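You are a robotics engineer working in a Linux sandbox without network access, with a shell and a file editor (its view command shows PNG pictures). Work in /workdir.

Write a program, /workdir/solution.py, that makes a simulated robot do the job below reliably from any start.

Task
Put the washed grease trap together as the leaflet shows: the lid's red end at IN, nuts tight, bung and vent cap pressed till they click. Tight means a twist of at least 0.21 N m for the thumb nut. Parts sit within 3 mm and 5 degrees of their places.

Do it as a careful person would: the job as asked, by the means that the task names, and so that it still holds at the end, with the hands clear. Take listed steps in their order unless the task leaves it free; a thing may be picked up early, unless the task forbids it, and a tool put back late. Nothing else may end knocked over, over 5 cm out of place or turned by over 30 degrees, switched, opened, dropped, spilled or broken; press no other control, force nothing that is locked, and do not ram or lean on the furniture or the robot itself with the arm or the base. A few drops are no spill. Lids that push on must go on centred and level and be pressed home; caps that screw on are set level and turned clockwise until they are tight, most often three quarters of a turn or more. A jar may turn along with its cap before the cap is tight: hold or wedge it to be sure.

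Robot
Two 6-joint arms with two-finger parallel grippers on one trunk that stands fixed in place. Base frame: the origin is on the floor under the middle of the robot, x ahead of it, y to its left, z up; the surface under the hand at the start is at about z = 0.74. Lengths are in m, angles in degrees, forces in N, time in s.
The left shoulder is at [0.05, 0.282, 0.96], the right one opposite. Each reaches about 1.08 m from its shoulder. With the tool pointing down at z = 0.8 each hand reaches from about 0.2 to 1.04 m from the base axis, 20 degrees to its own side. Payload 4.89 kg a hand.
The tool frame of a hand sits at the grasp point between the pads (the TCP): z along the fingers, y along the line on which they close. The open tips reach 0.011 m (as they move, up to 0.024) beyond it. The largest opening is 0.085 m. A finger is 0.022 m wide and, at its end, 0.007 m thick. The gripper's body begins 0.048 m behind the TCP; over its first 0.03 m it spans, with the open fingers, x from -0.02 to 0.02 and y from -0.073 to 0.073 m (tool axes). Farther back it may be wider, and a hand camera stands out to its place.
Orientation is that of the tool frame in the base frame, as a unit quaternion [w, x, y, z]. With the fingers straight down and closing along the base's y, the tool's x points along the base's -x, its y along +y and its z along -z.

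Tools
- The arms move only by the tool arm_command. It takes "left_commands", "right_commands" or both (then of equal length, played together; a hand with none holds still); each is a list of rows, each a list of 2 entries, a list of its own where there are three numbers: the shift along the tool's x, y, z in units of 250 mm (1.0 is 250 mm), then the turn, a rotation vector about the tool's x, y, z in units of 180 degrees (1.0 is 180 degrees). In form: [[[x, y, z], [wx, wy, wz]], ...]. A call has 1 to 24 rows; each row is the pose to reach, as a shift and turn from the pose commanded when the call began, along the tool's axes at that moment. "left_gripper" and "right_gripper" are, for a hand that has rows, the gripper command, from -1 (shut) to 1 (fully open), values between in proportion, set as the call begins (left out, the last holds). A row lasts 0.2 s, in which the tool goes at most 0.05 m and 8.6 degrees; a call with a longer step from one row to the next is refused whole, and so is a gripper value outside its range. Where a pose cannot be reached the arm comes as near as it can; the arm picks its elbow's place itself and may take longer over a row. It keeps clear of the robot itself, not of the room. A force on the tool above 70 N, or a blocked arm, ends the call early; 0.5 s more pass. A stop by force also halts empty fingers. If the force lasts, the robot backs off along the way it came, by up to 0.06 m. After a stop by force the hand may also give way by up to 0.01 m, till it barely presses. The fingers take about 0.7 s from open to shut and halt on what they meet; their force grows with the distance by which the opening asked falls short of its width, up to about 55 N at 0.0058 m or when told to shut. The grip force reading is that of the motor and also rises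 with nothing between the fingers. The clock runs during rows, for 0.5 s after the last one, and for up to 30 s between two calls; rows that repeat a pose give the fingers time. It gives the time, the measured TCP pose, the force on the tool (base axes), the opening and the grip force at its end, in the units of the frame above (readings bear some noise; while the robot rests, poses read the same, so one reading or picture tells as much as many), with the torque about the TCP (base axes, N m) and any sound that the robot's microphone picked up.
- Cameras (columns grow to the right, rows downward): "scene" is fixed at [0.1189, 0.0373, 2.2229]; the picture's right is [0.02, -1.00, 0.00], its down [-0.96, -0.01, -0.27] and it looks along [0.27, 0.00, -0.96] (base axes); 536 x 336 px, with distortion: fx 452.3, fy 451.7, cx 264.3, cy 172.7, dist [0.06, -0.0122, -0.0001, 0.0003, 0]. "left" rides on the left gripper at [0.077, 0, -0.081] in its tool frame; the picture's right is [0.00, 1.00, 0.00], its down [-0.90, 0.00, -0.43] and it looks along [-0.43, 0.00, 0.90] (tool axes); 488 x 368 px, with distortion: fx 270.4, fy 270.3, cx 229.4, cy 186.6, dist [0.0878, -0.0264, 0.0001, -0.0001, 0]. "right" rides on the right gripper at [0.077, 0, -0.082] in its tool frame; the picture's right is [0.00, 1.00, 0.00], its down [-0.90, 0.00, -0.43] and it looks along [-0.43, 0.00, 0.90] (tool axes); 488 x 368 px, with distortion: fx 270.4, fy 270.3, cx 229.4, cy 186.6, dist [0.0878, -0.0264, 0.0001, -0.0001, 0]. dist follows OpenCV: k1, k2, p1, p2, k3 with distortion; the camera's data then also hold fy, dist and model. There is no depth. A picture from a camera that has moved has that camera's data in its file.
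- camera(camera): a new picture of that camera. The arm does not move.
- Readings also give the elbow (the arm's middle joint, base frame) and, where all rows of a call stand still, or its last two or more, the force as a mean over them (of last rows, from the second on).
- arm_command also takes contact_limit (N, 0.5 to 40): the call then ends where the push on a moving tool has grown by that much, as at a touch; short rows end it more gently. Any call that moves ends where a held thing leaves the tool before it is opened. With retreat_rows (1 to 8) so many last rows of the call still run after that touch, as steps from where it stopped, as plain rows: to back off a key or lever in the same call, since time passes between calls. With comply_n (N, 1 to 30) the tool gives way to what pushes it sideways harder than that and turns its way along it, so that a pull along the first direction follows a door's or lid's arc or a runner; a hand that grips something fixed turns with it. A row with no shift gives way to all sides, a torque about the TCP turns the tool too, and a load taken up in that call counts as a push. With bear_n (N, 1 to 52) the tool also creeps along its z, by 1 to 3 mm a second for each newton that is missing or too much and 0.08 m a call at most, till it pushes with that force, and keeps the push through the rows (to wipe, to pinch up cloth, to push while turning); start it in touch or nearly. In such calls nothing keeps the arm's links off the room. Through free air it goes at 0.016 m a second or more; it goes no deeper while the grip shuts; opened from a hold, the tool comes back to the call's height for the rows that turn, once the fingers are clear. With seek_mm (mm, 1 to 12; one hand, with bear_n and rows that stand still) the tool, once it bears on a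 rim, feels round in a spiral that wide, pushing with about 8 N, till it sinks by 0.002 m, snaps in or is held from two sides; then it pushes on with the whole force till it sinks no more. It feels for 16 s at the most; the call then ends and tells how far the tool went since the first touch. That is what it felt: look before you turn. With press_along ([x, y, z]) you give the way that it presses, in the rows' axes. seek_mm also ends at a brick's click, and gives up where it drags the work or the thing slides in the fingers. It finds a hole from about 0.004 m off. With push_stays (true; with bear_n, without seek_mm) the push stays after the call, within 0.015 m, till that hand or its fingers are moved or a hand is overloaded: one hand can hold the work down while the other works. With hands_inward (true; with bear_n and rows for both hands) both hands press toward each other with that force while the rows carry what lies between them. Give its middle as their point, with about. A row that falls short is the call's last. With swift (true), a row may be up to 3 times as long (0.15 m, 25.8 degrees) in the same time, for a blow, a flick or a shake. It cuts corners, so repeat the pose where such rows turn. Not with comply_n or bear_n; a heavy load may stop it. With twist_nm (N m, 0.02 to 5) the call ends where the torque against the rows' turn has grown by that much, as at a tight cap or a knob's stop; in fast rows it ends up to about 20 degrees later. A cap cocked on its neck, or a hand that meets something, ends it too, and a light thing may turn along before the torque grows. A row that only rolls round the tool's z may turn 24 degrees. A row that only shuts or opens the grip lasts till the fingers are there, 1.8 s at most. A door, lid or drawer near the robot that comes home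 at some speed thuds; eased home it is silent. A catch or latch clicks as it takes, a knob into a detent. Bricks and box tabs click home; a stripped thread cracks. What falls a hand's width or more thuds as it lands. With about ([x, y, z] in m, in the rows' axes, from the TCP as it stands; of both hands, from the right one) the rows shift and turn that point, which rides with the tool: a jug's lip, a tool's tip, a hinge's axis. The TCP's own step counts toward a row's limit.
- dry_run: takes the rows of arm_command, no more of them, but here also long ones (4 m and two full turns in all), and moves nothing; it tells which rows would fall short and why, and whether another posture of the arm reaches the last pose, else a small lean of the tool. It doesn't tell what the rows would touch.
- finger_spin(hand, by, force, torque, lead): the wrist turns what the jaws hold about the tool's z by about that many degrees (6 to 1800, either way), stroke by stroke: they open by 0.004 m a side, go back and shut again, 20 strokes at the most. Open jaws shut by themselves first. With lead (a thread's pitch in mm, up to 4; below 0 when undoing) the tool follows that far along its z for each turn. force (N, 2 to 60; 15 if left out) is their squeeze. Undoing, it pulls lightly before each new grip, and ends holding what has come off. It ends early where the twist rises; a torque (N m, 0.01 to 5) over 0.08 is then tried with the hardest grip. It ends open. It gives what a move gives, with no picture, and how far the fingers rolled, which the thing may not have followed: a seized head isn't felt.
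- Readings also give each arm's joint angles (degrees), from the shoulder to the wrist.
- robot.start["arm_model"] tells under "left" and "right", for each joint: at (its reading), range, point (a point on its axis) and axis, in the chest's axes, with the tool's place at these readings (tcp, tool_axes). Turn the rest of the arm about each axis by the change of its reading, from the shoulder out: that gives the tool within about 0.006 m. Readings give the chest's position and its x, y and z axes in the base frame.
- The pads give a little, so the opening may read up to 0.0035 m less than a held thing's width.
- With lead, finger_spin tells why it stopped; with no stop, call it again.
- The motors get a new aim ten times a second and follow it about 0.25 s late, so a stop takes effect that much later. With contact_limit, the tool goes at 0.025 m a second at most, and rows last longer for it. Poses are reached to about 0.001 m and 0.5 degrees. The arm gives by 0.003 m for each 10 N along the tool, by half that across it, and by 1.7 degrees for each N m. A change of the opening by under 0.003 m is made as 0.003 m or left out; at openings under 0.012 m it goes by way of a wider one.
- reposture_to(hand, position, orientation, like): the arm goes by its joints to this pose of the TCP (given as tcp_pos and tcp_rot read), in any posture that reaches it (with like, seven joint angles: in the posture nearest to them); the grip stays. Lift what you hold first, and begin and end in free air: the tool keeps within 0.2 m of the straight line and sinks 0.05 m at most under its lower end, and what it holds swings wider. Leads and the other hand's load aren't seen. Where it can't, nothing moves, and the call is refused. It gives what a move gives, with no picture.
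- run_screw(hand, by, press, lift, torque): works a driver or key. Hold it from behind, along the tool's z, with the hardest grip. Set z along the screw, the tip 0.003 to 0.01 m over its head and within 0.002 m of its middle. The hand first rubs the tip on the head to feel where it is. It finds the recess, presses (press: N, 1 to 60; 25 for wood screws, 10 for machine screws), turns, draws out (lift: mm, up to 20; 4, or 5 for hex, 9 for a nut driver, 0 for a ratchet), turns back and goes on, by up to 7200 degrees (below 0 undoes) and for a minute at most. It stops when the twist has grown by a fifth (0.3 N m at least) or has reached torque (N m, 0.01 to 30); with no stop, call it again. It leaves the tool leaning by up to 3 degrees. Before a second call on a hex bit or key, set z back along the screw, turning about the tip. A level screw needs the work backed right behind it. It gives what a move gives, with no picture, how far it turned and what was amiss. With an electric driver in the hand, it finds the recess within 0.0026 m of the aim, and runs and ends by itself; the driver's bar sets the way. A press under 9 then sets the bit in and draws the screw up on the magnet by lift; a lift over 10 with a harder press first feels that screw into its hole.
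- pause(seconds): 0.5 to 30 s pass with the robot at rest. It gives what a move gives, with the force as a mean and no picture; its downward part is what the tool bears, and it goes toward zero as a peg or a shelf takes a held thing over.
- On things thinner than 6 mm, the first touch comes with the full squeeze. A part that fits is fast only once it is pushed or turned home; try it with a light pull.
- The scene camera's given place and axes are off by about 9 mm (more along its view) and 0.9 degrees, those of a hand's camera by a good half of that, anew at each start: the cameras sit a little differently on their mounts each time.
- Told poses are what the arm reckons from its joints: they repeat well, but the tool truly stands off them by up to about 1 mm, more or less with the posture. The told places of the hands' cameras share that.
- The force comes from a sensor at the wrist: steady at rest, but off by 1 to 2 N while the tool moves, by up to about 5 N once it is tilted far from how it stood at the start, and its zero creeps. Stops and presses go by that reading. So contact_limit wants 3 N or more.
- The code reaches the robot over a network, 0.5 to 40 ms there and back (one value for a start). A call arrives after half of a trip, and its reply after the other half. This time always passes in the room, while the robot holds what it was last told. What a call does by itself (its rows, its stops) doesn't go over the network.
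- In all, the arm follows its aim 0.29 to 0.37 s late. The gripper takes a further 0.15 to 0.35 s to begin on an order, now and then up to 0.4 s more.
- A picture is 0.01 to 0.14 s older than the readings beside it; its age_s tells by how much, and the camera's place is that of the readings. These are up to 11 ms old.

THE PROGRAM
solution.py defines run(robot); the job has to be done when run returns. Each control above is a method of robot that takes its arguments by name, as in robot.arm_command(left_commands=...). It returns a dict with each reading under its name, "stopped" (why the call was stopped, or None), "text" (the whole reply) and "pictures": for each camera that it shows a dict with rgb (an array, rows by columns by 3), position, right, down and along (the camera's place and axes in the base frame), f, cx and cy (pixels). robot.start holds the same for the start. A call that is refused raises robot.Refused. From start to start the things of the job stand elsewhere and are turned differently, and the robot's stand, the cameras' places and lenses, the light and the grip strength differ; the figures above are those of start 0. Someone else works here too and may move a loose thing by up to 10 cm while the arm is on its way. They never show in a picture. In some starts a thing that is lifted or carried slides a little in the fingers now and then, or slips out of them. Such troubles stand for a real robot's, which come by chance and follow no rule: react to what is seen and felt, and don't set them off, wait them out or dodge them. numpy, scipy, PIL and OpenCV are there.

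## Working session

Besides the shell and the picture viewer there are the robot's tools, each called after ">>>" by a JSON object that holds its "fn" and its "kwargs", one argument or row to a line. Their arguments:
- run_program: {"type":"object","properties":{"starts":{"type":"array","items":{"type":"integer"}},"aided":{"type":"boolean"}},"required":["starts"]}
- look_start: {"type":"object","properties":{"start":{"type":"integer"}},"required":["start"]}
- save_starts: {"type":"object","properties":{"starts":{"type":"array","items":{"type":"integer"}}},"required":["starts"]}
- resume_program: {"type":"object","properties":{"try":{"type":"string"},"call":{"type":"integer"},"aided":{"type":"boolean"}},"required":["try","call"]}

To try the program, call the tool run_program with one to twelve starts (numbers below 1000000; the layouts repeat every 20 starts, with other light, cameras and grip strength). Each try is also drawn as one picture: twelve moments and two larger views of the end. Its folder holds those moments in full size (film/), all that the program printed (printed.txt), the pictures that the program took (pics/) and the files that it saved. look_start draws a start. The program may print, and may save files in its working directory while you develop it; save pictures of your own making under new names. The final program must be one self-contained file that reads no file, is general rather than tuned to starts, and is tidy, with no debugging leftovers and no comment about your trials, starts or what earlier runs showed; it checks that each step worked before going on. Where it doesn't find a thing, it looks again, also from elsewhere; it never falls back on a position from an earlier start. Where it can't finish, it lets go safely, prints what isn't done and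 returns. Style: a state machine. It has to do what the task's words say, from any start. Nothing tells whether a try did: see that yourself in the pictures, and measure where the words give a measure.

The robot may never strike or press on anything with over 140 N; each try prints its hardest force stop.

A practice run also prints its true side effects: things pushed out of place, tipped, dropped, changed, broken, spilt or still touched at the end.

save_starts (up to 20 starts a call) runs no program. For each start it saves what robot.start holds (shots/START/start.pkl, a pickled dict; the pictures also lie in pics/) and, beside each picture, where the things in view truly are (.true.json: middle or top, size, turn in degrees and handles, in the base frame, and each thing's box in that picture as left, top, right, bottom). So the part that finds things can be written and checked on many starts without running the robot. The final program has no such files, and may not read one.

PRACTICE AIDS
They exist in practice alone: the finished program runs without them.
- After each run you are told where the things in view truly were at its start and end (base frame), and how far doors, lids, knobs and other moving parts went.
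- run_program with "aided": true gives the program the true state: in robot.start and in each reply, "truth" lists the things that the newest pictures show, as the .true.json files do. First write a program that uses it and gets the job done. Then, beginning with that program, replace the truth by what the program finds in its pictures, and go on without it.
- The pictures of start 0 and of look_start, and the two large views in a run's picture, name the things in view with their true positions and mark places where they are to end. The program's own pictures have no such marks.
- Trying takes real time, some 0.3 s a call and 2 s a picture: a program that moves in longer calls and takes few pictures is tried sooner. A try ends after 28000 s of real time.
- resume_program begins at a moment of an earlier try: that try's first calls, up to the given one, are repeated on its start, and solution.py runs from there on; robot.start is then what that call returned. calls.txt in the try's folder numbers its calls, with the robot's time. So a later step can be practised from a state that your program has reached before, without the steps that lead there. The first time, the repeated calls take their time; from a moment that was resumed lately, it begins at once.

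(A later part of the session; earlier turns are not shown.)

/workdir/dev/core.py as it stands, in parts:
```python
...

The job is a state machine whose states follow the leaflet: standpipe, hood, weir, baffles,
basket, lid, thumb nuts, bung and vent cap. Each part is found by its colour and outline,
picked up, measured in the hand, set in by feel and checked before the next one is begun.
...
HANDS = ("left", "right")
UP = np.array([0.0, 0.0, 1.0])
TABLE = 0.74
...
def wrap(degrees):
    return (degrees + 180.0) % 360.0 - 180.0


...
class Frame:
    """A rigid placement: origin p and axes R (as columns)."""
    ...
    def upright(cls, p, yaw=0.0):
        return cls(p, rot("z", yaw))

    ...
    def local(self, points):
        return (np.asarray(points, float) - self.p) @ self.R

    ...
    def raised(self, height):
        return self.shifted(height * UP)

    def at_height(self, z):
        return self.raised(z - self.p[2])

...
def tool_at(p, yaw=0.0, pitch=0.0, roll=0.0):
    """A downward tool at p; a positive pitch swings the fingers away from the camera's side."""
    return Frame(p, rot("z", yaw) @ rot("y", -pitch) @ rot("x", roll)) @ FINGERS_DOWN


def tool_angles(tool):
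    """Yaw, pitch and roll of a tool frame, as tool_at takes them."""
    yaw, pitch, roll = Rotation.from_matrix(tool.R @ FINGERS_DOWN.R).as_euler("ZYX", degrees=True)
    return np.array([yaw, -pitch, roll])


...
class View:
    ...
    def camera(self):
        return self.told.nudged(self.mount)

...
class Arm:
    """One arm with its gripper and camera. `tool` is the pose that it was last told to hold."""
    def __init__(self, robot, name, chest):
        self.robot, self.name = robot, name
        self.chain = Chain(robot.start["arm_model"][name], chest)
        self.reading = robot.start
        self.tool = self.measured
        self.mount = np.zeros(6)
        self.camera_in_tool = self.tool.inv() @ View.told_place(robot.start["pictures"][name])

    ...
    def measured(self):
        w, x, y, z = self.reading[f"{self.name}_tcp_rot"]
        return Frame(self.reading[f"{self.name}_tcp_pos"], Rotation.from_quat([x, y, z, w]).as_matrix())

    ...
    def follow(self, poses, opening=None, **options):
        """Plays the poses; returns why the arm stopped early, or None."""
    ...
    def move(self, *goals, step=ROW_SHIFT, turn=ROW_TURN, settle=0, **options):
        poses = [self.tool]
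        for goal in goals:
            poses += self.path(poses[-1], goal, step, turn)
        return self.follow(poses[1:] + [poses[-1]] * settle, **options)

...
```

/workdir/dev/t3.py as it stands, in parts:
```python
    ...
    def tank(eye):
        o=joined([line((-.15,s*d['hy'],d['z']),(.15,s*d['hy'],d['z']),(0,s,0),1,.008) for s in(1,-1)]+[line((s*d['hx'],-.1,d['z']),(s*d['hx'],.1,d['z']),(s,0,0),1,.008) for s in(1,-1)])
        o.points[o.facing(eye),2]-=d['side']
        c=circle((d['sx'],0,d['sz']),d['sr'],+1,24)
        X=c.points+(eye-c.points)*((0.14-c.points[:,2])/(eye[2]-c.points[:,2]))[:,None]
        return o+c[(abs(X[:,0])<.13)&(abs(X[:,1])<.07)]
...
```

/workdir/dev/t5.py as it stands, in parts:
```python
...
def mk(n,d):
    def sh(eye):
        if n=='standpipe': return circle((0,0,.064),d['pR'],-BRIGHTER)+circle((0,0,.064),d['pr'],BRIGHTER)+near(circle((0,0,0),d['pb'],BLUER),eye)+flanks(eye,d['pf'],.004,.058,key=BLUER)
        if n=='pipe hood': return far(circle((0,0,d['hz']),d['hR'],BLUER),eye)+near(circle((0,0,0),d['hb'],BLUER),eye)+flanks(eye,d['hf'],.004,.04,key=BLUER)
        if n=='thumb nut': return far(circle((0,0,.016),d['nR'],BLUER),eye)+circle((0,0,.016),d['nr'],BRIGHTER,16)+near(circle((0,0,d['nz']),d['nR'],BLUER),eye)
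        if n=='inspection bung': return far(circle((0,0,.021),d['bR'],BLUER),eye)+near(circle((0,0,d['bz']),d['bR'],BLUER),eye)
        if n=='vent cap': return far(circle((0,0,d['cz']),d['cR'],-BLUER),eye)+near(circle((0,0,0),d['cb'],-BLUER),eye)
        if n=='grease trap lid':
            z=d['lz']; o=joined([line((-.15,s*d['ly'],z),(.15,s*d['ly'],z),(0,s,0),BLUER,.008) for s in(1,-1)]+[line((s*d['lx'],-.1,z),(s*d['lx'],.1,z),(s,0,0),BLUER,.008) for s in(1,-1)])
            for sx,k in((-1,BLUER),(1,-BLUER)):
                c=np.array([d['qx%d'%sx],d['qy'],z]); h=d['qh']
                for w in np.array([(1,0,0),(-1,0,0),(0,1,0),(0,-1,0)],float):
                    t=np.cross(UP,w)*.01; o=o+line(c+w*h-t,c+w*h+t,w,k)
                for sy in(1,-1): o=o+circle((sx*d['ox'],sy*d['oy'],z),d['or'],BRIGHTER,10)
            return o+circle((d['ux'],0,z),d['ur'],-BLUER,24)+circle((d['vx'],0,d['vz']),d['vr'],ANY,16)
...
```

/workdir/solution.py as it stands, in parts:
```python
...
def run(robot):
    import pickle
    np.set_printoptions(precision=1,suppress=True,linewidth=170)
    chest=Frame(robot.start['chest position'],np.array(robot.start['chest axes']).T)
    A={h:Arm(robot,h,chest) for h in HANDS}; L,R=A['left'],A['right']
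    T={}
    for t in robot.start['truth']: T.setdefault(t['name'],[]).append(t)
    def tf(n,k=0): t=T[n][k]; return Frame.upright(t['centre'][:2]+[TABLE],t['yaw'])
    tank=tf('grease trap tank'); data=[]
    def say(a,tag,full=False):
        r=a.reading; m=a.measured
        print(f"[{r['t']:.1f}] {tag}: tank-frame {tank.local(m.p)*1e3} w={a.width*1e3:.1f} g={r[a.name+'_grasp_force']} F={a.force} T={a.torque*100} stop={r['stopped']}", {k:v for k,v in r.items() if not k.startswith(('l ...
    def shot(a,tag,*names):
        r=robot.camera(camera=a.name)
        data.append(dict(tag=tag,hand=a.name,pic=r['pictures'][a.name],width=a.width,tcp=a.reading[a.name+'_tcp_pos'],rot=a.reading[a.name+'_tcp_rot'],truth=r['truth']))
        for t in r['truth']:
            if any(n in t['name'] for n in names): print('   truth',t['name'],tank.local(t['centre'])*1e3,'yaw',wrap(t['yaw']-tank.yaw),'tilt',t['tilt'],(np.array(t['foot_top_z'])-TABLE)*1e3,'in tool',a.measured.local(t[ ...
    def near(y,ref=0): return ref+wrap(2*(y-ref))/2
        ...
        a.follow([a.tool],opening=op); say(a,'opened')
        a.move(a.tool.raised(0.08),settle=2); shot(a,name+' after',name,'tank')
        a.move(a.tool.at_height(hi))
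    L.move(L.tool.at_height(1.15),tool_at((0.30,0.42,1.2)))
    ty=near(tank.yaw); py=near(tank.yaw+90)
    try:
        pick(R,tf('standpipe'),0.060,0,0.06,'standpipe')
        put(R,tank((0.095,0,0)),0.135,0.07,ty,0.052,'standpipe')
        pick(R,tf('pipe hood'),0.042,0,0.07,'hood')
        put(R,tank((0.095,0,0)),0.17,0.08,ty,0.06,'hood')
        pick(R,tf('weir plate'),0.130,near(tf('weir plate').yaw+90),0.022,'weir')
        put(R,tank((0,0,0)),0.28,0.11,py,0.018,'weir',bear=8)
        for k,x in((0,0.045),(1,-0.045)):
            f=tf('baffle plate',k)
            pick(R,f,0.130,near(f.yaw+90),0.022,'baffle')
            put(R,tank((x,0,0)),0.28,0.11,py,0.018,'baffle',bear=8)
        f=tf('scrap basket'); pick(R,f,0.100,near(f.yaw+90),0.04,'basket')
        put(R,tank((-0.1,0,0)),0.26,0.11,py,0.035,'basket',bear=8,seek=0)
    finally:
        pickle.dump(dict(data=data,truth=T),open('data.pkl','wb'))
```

View /workdir/runs/006_start0/film.png

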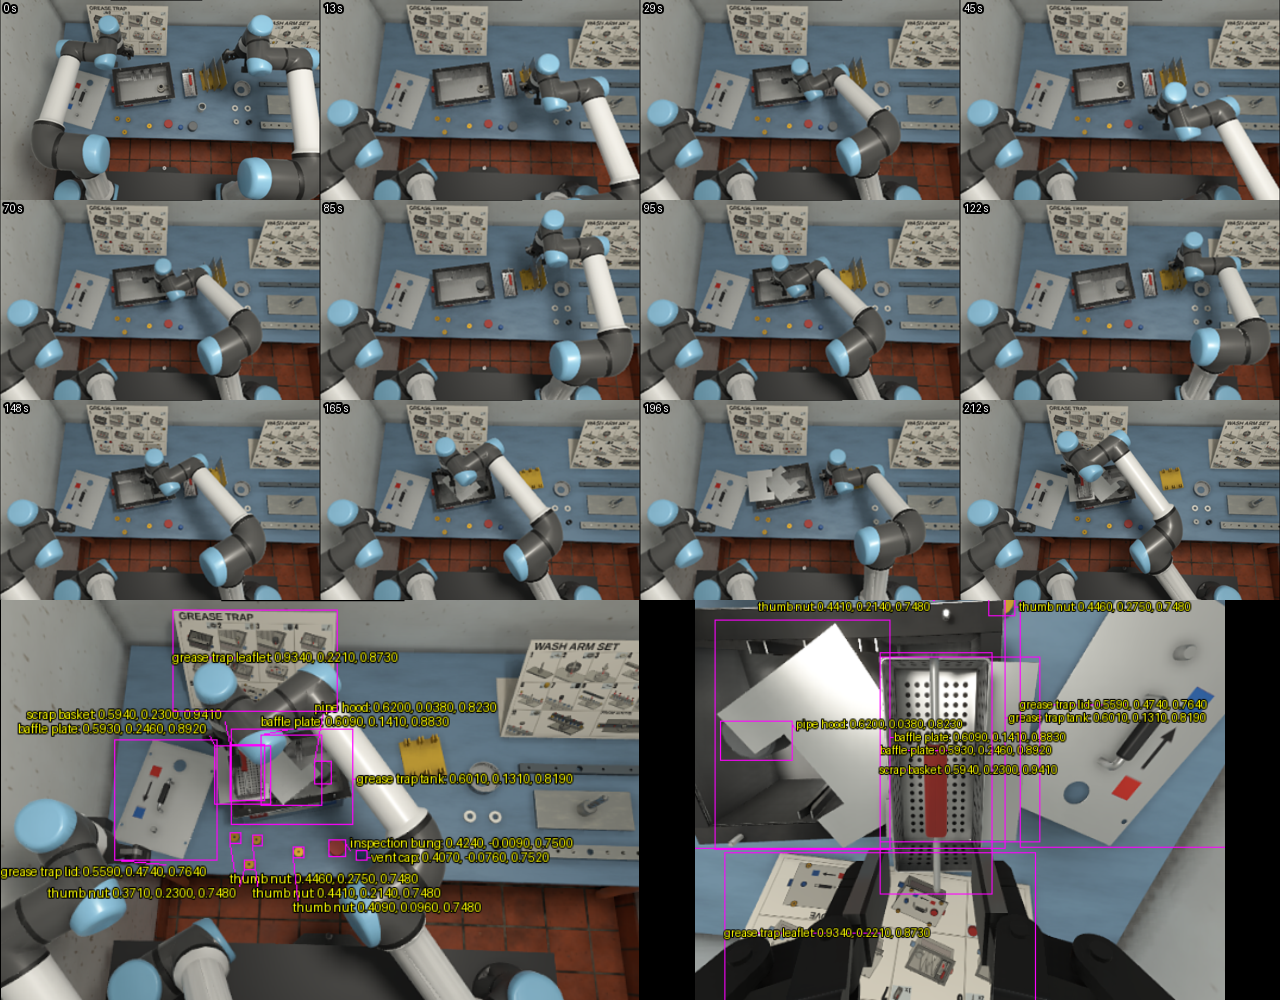

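```bash
cd /workdir
cat > dev/hx.py <<'E'

class X:
    def __init__(s,robot):
        np.set_printoptions(precision=1,suppress=True,linewidth=170)
        s.robot=robot
        chest=Frame(robot.start['chest position'],np.array(robot.start['chest axes']).T)
        s.L,s.R=[Arm(robot,h,chest) for h in HANDS]
        s.T={}
        for t in robot.start['truth']: s.T.setdefault(t['name'],[]).append(t)
        s.tank=s.tf('grease trap tank'); s.data=[]; s.last={}
    def tf(s,n,k=0): t=s.T[n][k]; return Frame.upright(t['centre'][:2]+[TABLE],t['yaw'])
    def say(s,a,tag):
        r=a.reading; m=a.measured
        ex={k:v for k,v in r.items() if not k.startswith(('left_','right_','chest','stopped','left joints','right joints')) and k not in('t','text','truth','pictures')}
        print(f"[{r['t']:.1f}] {tag}: {s.tank.local(m.p)*1e3} w={a.width*1e3:.1f} g={r[a.name+'_grasp_force']} F={a.force} T={a.torque*100} {(r['stopped'] or '')[:110]}",ex or '')
    def shot(s,a,tag,*names):
        r=s.robot.camera(camera=a.name)
        s.data.append(dict(tag=tag,hand=a.name,pic=r['pictures'][a.name],width=a.width,tcp=a.reading[a.name+'_tcp_pos'],rot=a.reading[a.name+'_tcp_rot'],truth=r['truth']))
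        for t in r['truth']:
            if t['name']=='grease trap tank':
                f=Frame.upright(t['centre'][:2]+[TABLE],t['yaw'])
                if np.linalg.norm(f.p-s.tank.p)>1e-4 or f.yaw!=s.tank.yaw: print('   tank moved',s.tank.local(f.p)*1e3,wrap(f.yaw-s.tank.yaw))
                s.tank=f
        for n in names:
            c=[t for t in r['truth'] if n in t['name']]
            if not c: continue
            t=min(c,key=lambda t:np.linalg.norm(np.array(t['centre'][:2])-a.measured.p[:2])); s.last[n]=t
            print('     ',t['name'],s.tank.local(t['centre'])*1e3,'yaw',wrap(t['yaw']-s.tank.yaw),'tilt',t['tilt'],(np.array(t['foot_top_z'])-TABLE)*1e3,'in tool',a.measured.local(t['centre'])*1e3)
    def go(s,a,*g,**kw):
        a.move(*g,settle=2,**kw)
        for _ in range(2):
            if np.linalg.norm(a.measured.p-g[-1].p)<0.0012 and abs(tool_angles(a.measured)-tool_angles(g[-1]))[1:].max()<.4: break
            a.follow([a.tool]*2); a.tool=a.measured; a.move(g[-1],settle=2)
    def pick(s,a,f,z,yaw,op,name,hi=1.08,close=0.0):
        g=tool_at(f.p+z*UP,yaw)
        s.go(a,a.tool.at_height(hi),g.at_height(hi),g.raised(0.06),opening=op); s.shot(a,name+' pre',name)
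        s.go(a,g); a.follow([a.tool],opening=close); s.say(a,'closed')
        a.move(a.tool.raised(0.02),settle=2); s.say(a,'lifted'); s.shot(a,name+' held',name)
        a.move(a.tool.at_height(hi))
    def put(s,a,p,zabove,zlow,yaw,op,name,hi=1.08,bears=(10,),off=(0,0),let=True):
        g=tool_at(s.tank((p[0]+off[0],p[1]+off[1],0)),yaw)
        s.go(a,g.at_height(hi),g.at_height(TABLE+zabove)); s.say(a,'above'); s.shot(a,name+' above',name)
        a.move(g.at_height(TABLE+zlow),contact_limit=5); s.say(a,'contact'); s.shot(a,name+' contact',name)
        for b in bears:
            a.follow([a.tool]*6,bear_n=b); s.say(a,f'bear {b}'); s.shot(a,name+' bear',name)
        if let: s.let(a,op,name,hi)
    def let(s,a,op,name,hi=1.08):
        a.follow([a.tool],opening=op); s.say(a,'opened')
        a.move(a.tool.raised(0.08),settle=2); s.shot(a,name+' after',name)
        a.move(a.tool.at_height(hi))
    def save(s):
        import pickle
        pickle.dump(dict(data=s.data,truth=s.T),open('data.pkl','wb'))
def near(y,ref=0): return ref+wrap(2*(y-ref))/2
E
cat > dev/build.sh <<'E'
#!/bin/bash
cd /workdir; cat src/*.py > solution.py; cp solution.py dev/core.py
for n in "$@"; do [ -f dev/$n.py ] && cat dev/$n.py >> solution.py || cat dev/h_$n.py >> solution.py; done
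python3 -c "import ast;ast.parse(open('solution.py').read())"
E
cat > dev/h_exp2.py <<'E'

def run(robot):
    x=X(robot); L,R=x.L,x.R; tf=x.tf
    L.move(L.tool.at_height(1.15),tool_at((0.30,0.42,1.2)))
    ty=near(x.tank.yaw); py=near(x.tank.yaw+90)
    try:
        x.pick(R,tf('standpipe'),0.060,0,0.06,'standpipe')
        x.put(R,(0.095,0),0.135,0.07,ty,0.052,'standpipe',bears=(5,10,20,30,45))
        x.pick(R,tf('pipe hood'),0.042,0,0.07,'hood')
        x.put(R,(0.095,0),0.17,0.08,ty,0.06,'hood',bears=(5,10,20,30))
        x.pick(R,tf('weir plate'),0.130,near(tf('weir plate').yaw+90),0.022,'weir')
        x.put(R,(0,0),0.28,0.11,py,0.018,'weir',bears=(5,),off=(0.003,0))
        for k,u,off in((0,0.045,(0,0.002)),(1,-0.045,(0,0))):
            f=tf('baffle plate',k)
            x.pick(R,f,0.130,near(f.yaw+90),0.022,'baffle')
            x.put(R,(u,0),0.28,0.11,py,0.018,'baffle',bears=(5,),off=off)
        f=tf('scrap basket'); x.pick(R,f,0.100,near(f.yaw+90),0.04,'basket')
        x.put(R,(-0.1,0),0.26,0.11,py,0.035,'basket',bears=(5,))
        x.shot(R,'full','tank')
        R.move(tool_at((0.30,-0.45,1.2)))
        f=tf('grease trap lid'); y0=near(f.yaw); x.pick(L,f,0.052,y0,0.05,'lid',hi=1.1)
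        x.put(L,(0,0),0.23,0.17,y0+wrap(x.tank.yaw-f.yaw),0.05,'lid',hi=1.1,bears=(5,15))
        for k,(u,v) in enumerate(((.11,.094),(-.11,-.094),(.11,-.094),(-.11,.094))):
            x.pick(L,tf('thumb nut',k),0.027,0,0.04,'nut',hi=1.0)
            x.put(L,(u,v),0.20,0.15,0,0.04,'nut',hi=1.0,bears=(4,),let=False)
            for _ in range(3):
                L.reading=robot.finger_spin(hand='left',by=(720,1800,1800,1800)[k],torque=0.3,lead=(1.0,1.25,1.5,2.0)[k]); L.tool=L.measured
                x.say(L,'spin'); x.shot(L,'nut spun','nut')
                if L.reading['stopped']: break
            x.let(L,0.04,'nut',1.0)
        x.pick(L,tf('inspection bung'),0.030,0,0.07,'bung',hi=1.0)
        x.put(L,(-.1,0),0.19,0.14,ty,0.06,'bung',hi=1.0,bears=(5,15,25,35,48))
        x.pick(L,tf('vent cap'),0.027,0,0.045,'cap',hi=1.0)
        x.put(L,(.1,0),0.21,0.14,ty,0.04,'cap',hi=1.0,bears=(5,15,25,35,48))
    finally:
        x.save()
E
dev/build.sh hx exp2
```

```text
(no output)
```

>>> {"fn": "run_program", "kwargs": {
  "starts": [0],
  "aided": true
}}

```text
start 0: the program ran to its end; ended at 548 s after 314 calls; force stops 12, the hardest at 108 N; side effects: trap nut1 on the floor; trap nut2 on the floor; trap plug on the floor; trap nut3 is still touched; picture: runs/007_start0/film.png
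truly, at the start (base frame, m): grease trap tank middle [0.61, 0.131, 0.819], turned -80.0 degrees; baffle plate middle [0.695, -0.255, 0.811], turned -80.0 degrees; weir plate middle [0.688, -0.214, 0.811], turned -80.0 degrees; baffle plate middle [0.702, -0.294, 0.811], turned -80.0 degrees; scrap basket middle [0.656, -0.122, 0.787], turned -83.0 degrees; standpipe middle [0.515, -0.189, 0.772], turned 74.0 degrees; pipe hood middle [0.41, -0.14, 0.764], turned -2.0 degrees; grease trap lid middle [0.559, 0.474, 0.764], turned 165.0 degrees; thumb nut middle [0.446, 0.275, 0.748], turned -107.0 degrees; thumb nut middle [0.441, 0.214, 0.748], turned 73.0 degrees; thumb nut middle [0.371, 0.23, 0.748], turned 106.0 degrees; thumb nut middle [0.409, 0.096, 0.748], turned 72.0 degrees; inspection bung middle [0.424, -0.009, 0.75], turned 79.0 degrees; vent cap middle [0.407, -0.076, 0.752], turned -14.0 degrees; grease trap leaflet middle [0.934, 0.221, 0.873], turned -90.0 degrees; baffle holder middle [0.695, -0.253, 0.758], turned -80.0 degrees
truly, at the end (base frame, m): grease trap tank middle [0.615, 0.132, 0.819], turned -82.0 degrees; baffle plate middle [0.608, 0.087, 0.825], turned -81.0 degrees; weir plate middle [0.615, 0.132, 0.809], turned -82.0 degrees; baffle plate middle [0.608, 0.176, 0.809], turned -82.0 degrees; scrap basket middle [0.605, 0.216, 0.898], turned -82.0 degrees; pipe hood middle [0.63, 0.039, 0.822], turned -83.0 degrees; grease trap lid middle [0.429, 0.103, 0.764], turned -82.0 degrees; thumb nut middle [0.446, 0.275, 0.748], turned -107.0 degrees; vent cap middle [0.629, 0.04, 0.858], turned -82.0 degrees; baffle holder middle [0.695, -0.254, 0.758], turned -80.0 degrees; grease trap leaflet middle [0.934, 0.221, 0.873],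 turned -90.0 degrees
] in tool [ -891.6 -1204.5   892.4]
[511.6] opened: [-101.2   -1.1  161.4] w=60.0 g=0.2 F=[ 1.  -1.1  0.9] T=[16. 12. -1.]  {'stops so far': '12, the hardest at 108 N'}
   tank moved [-0.2 -2.   0. ] 1.0
      inspection bung [  854.3 -1164.2  -716. ] yaw -139.0 tilt 90 [-748. -683.] in tool [ -905.5 -1200.    941. ]
      vent cap [ 183.  -242.8   12. ] yaw 80.0 tilt 0 [ 0. 25.] in tool [ 7.2 -7.8 74.2]
[523.7] closed: [ 177.6 -234.7   27.1] w=26.0 g=54.7 F=[ 1.  -0.2  0.8] T=[ 2. 14.  1.]  {'stops so far': '12, the hardest at 108 N'}
[525.0] lifted: [ 177.3 -234.6   46.3] w=26.0 g=54.7 F=[ 0.8 -0.4  0.2] T=[4. 9. 0.]  {'stops so far': '12, the hardest at 108 N'}
      vent cap [ 177. -242.   32.] yaw 80.0 tilt 0 [20. 45.] in tool [ 7.4 -0.8 14.3]
[530.2] above: [ 99.7   0.  209.8] w=26.0 g=54.3 F=[0.7 0.2 1.2] T=[-4.  7.  1.]  {'stops so far': '12, the hardest at 108 N'}
      vent cap [ 92.9   0.1 195. ] yaw 0.0 tilt 0 [183. 208.] in tool [ 6.8  0.3 14.8]
[533.6] contact: [ 99.6   0.  140.1] w=26.0 g=55.2 F=[ 1.3 -0.1  0.6] T=[-1. 17.  0.]  {'stops so far': '12, the hardest at 108 N'}
      vent cap [ 92.9   0.1 126. ] yaw 0.0 tilt 0 [113. 138.] in tool [ 6.7  0.3 14.1]
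[535.5] bear 5: [ 99.6  -0.3 133. ] w=26.0 g=54.6 F=[ 1.  -0.9  0.7] T=[11. 12.  0.]  {'stops so far': '12, the hardest at 108 N'}
      vent cap [ 92.9   0.1 119. ] yaw 0.0 tilt 0 [106. 131.] in tool [ 6.7  0.6 14. ]
[537.4] bear 15: [ 99.8  -0.1 132.7] w=26.0 g=54.3 F=[-1.5  0.6 13.3] T=[18. 24.  2.]  {'stops so far': '12, the hardest at 108 N'}
      vent cap [ 92.9   0.1 118. ] yaw 0.0 tilt 0 [106. 131.] in tool [ 6.8  0.4 14.7]
[539.3] bear 25: [ 99.9   0.1 132.7] w=26.0 g=54.4 F=[-4.1  2.  26.2] T=[26. 37.  1.]  {'stops so far': '12, the hardest at 108 N'}
      vent cap [ 92.9   0.1 118. ] yaw 0.0 tilt 0 [106. 131.] in tool [ 6.9  0.2 14.7]
[541.2] bear 35: [100.1   0.2 132.6] w=26.0 g=54.7 F=[-3.2  2.6 33.6] T=[34. 31.  4.]  {'stops so far': '12, the hardest at 108 N'}
      vent cap [ 92.9   0.1 118. ] yaw 0.0 tilt 0 [106. 131.] in tool [ 7.1  0.1 14.6]
[543.1] bear 48: [100.5   0.3 128.9] w=26.0 g=54.9 F=[-4.6  1.8 48.6] T=[35. 71.  0.]  {'stops so far': '12, the hardest at 108 N'}
      vent cap [ 92.9   0.1 118. ] yaw 0.0 tilt 0 [106. 131.] in tool [ 7.6  0.  10.9]
[545.4] opened: [100.5   0.9 128.9] w=40.8 g=0.1 F=[0.6 0.2 0.8] T=[-5.  6.  2.]  {'stops so far': '12, the hardest at 108 N'}
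      vent cap [ 93.1   1.1 118. ] yaw 0.0 tilt 0 [106. 131.] in tool [ 6.8  1.5 68.5]
```

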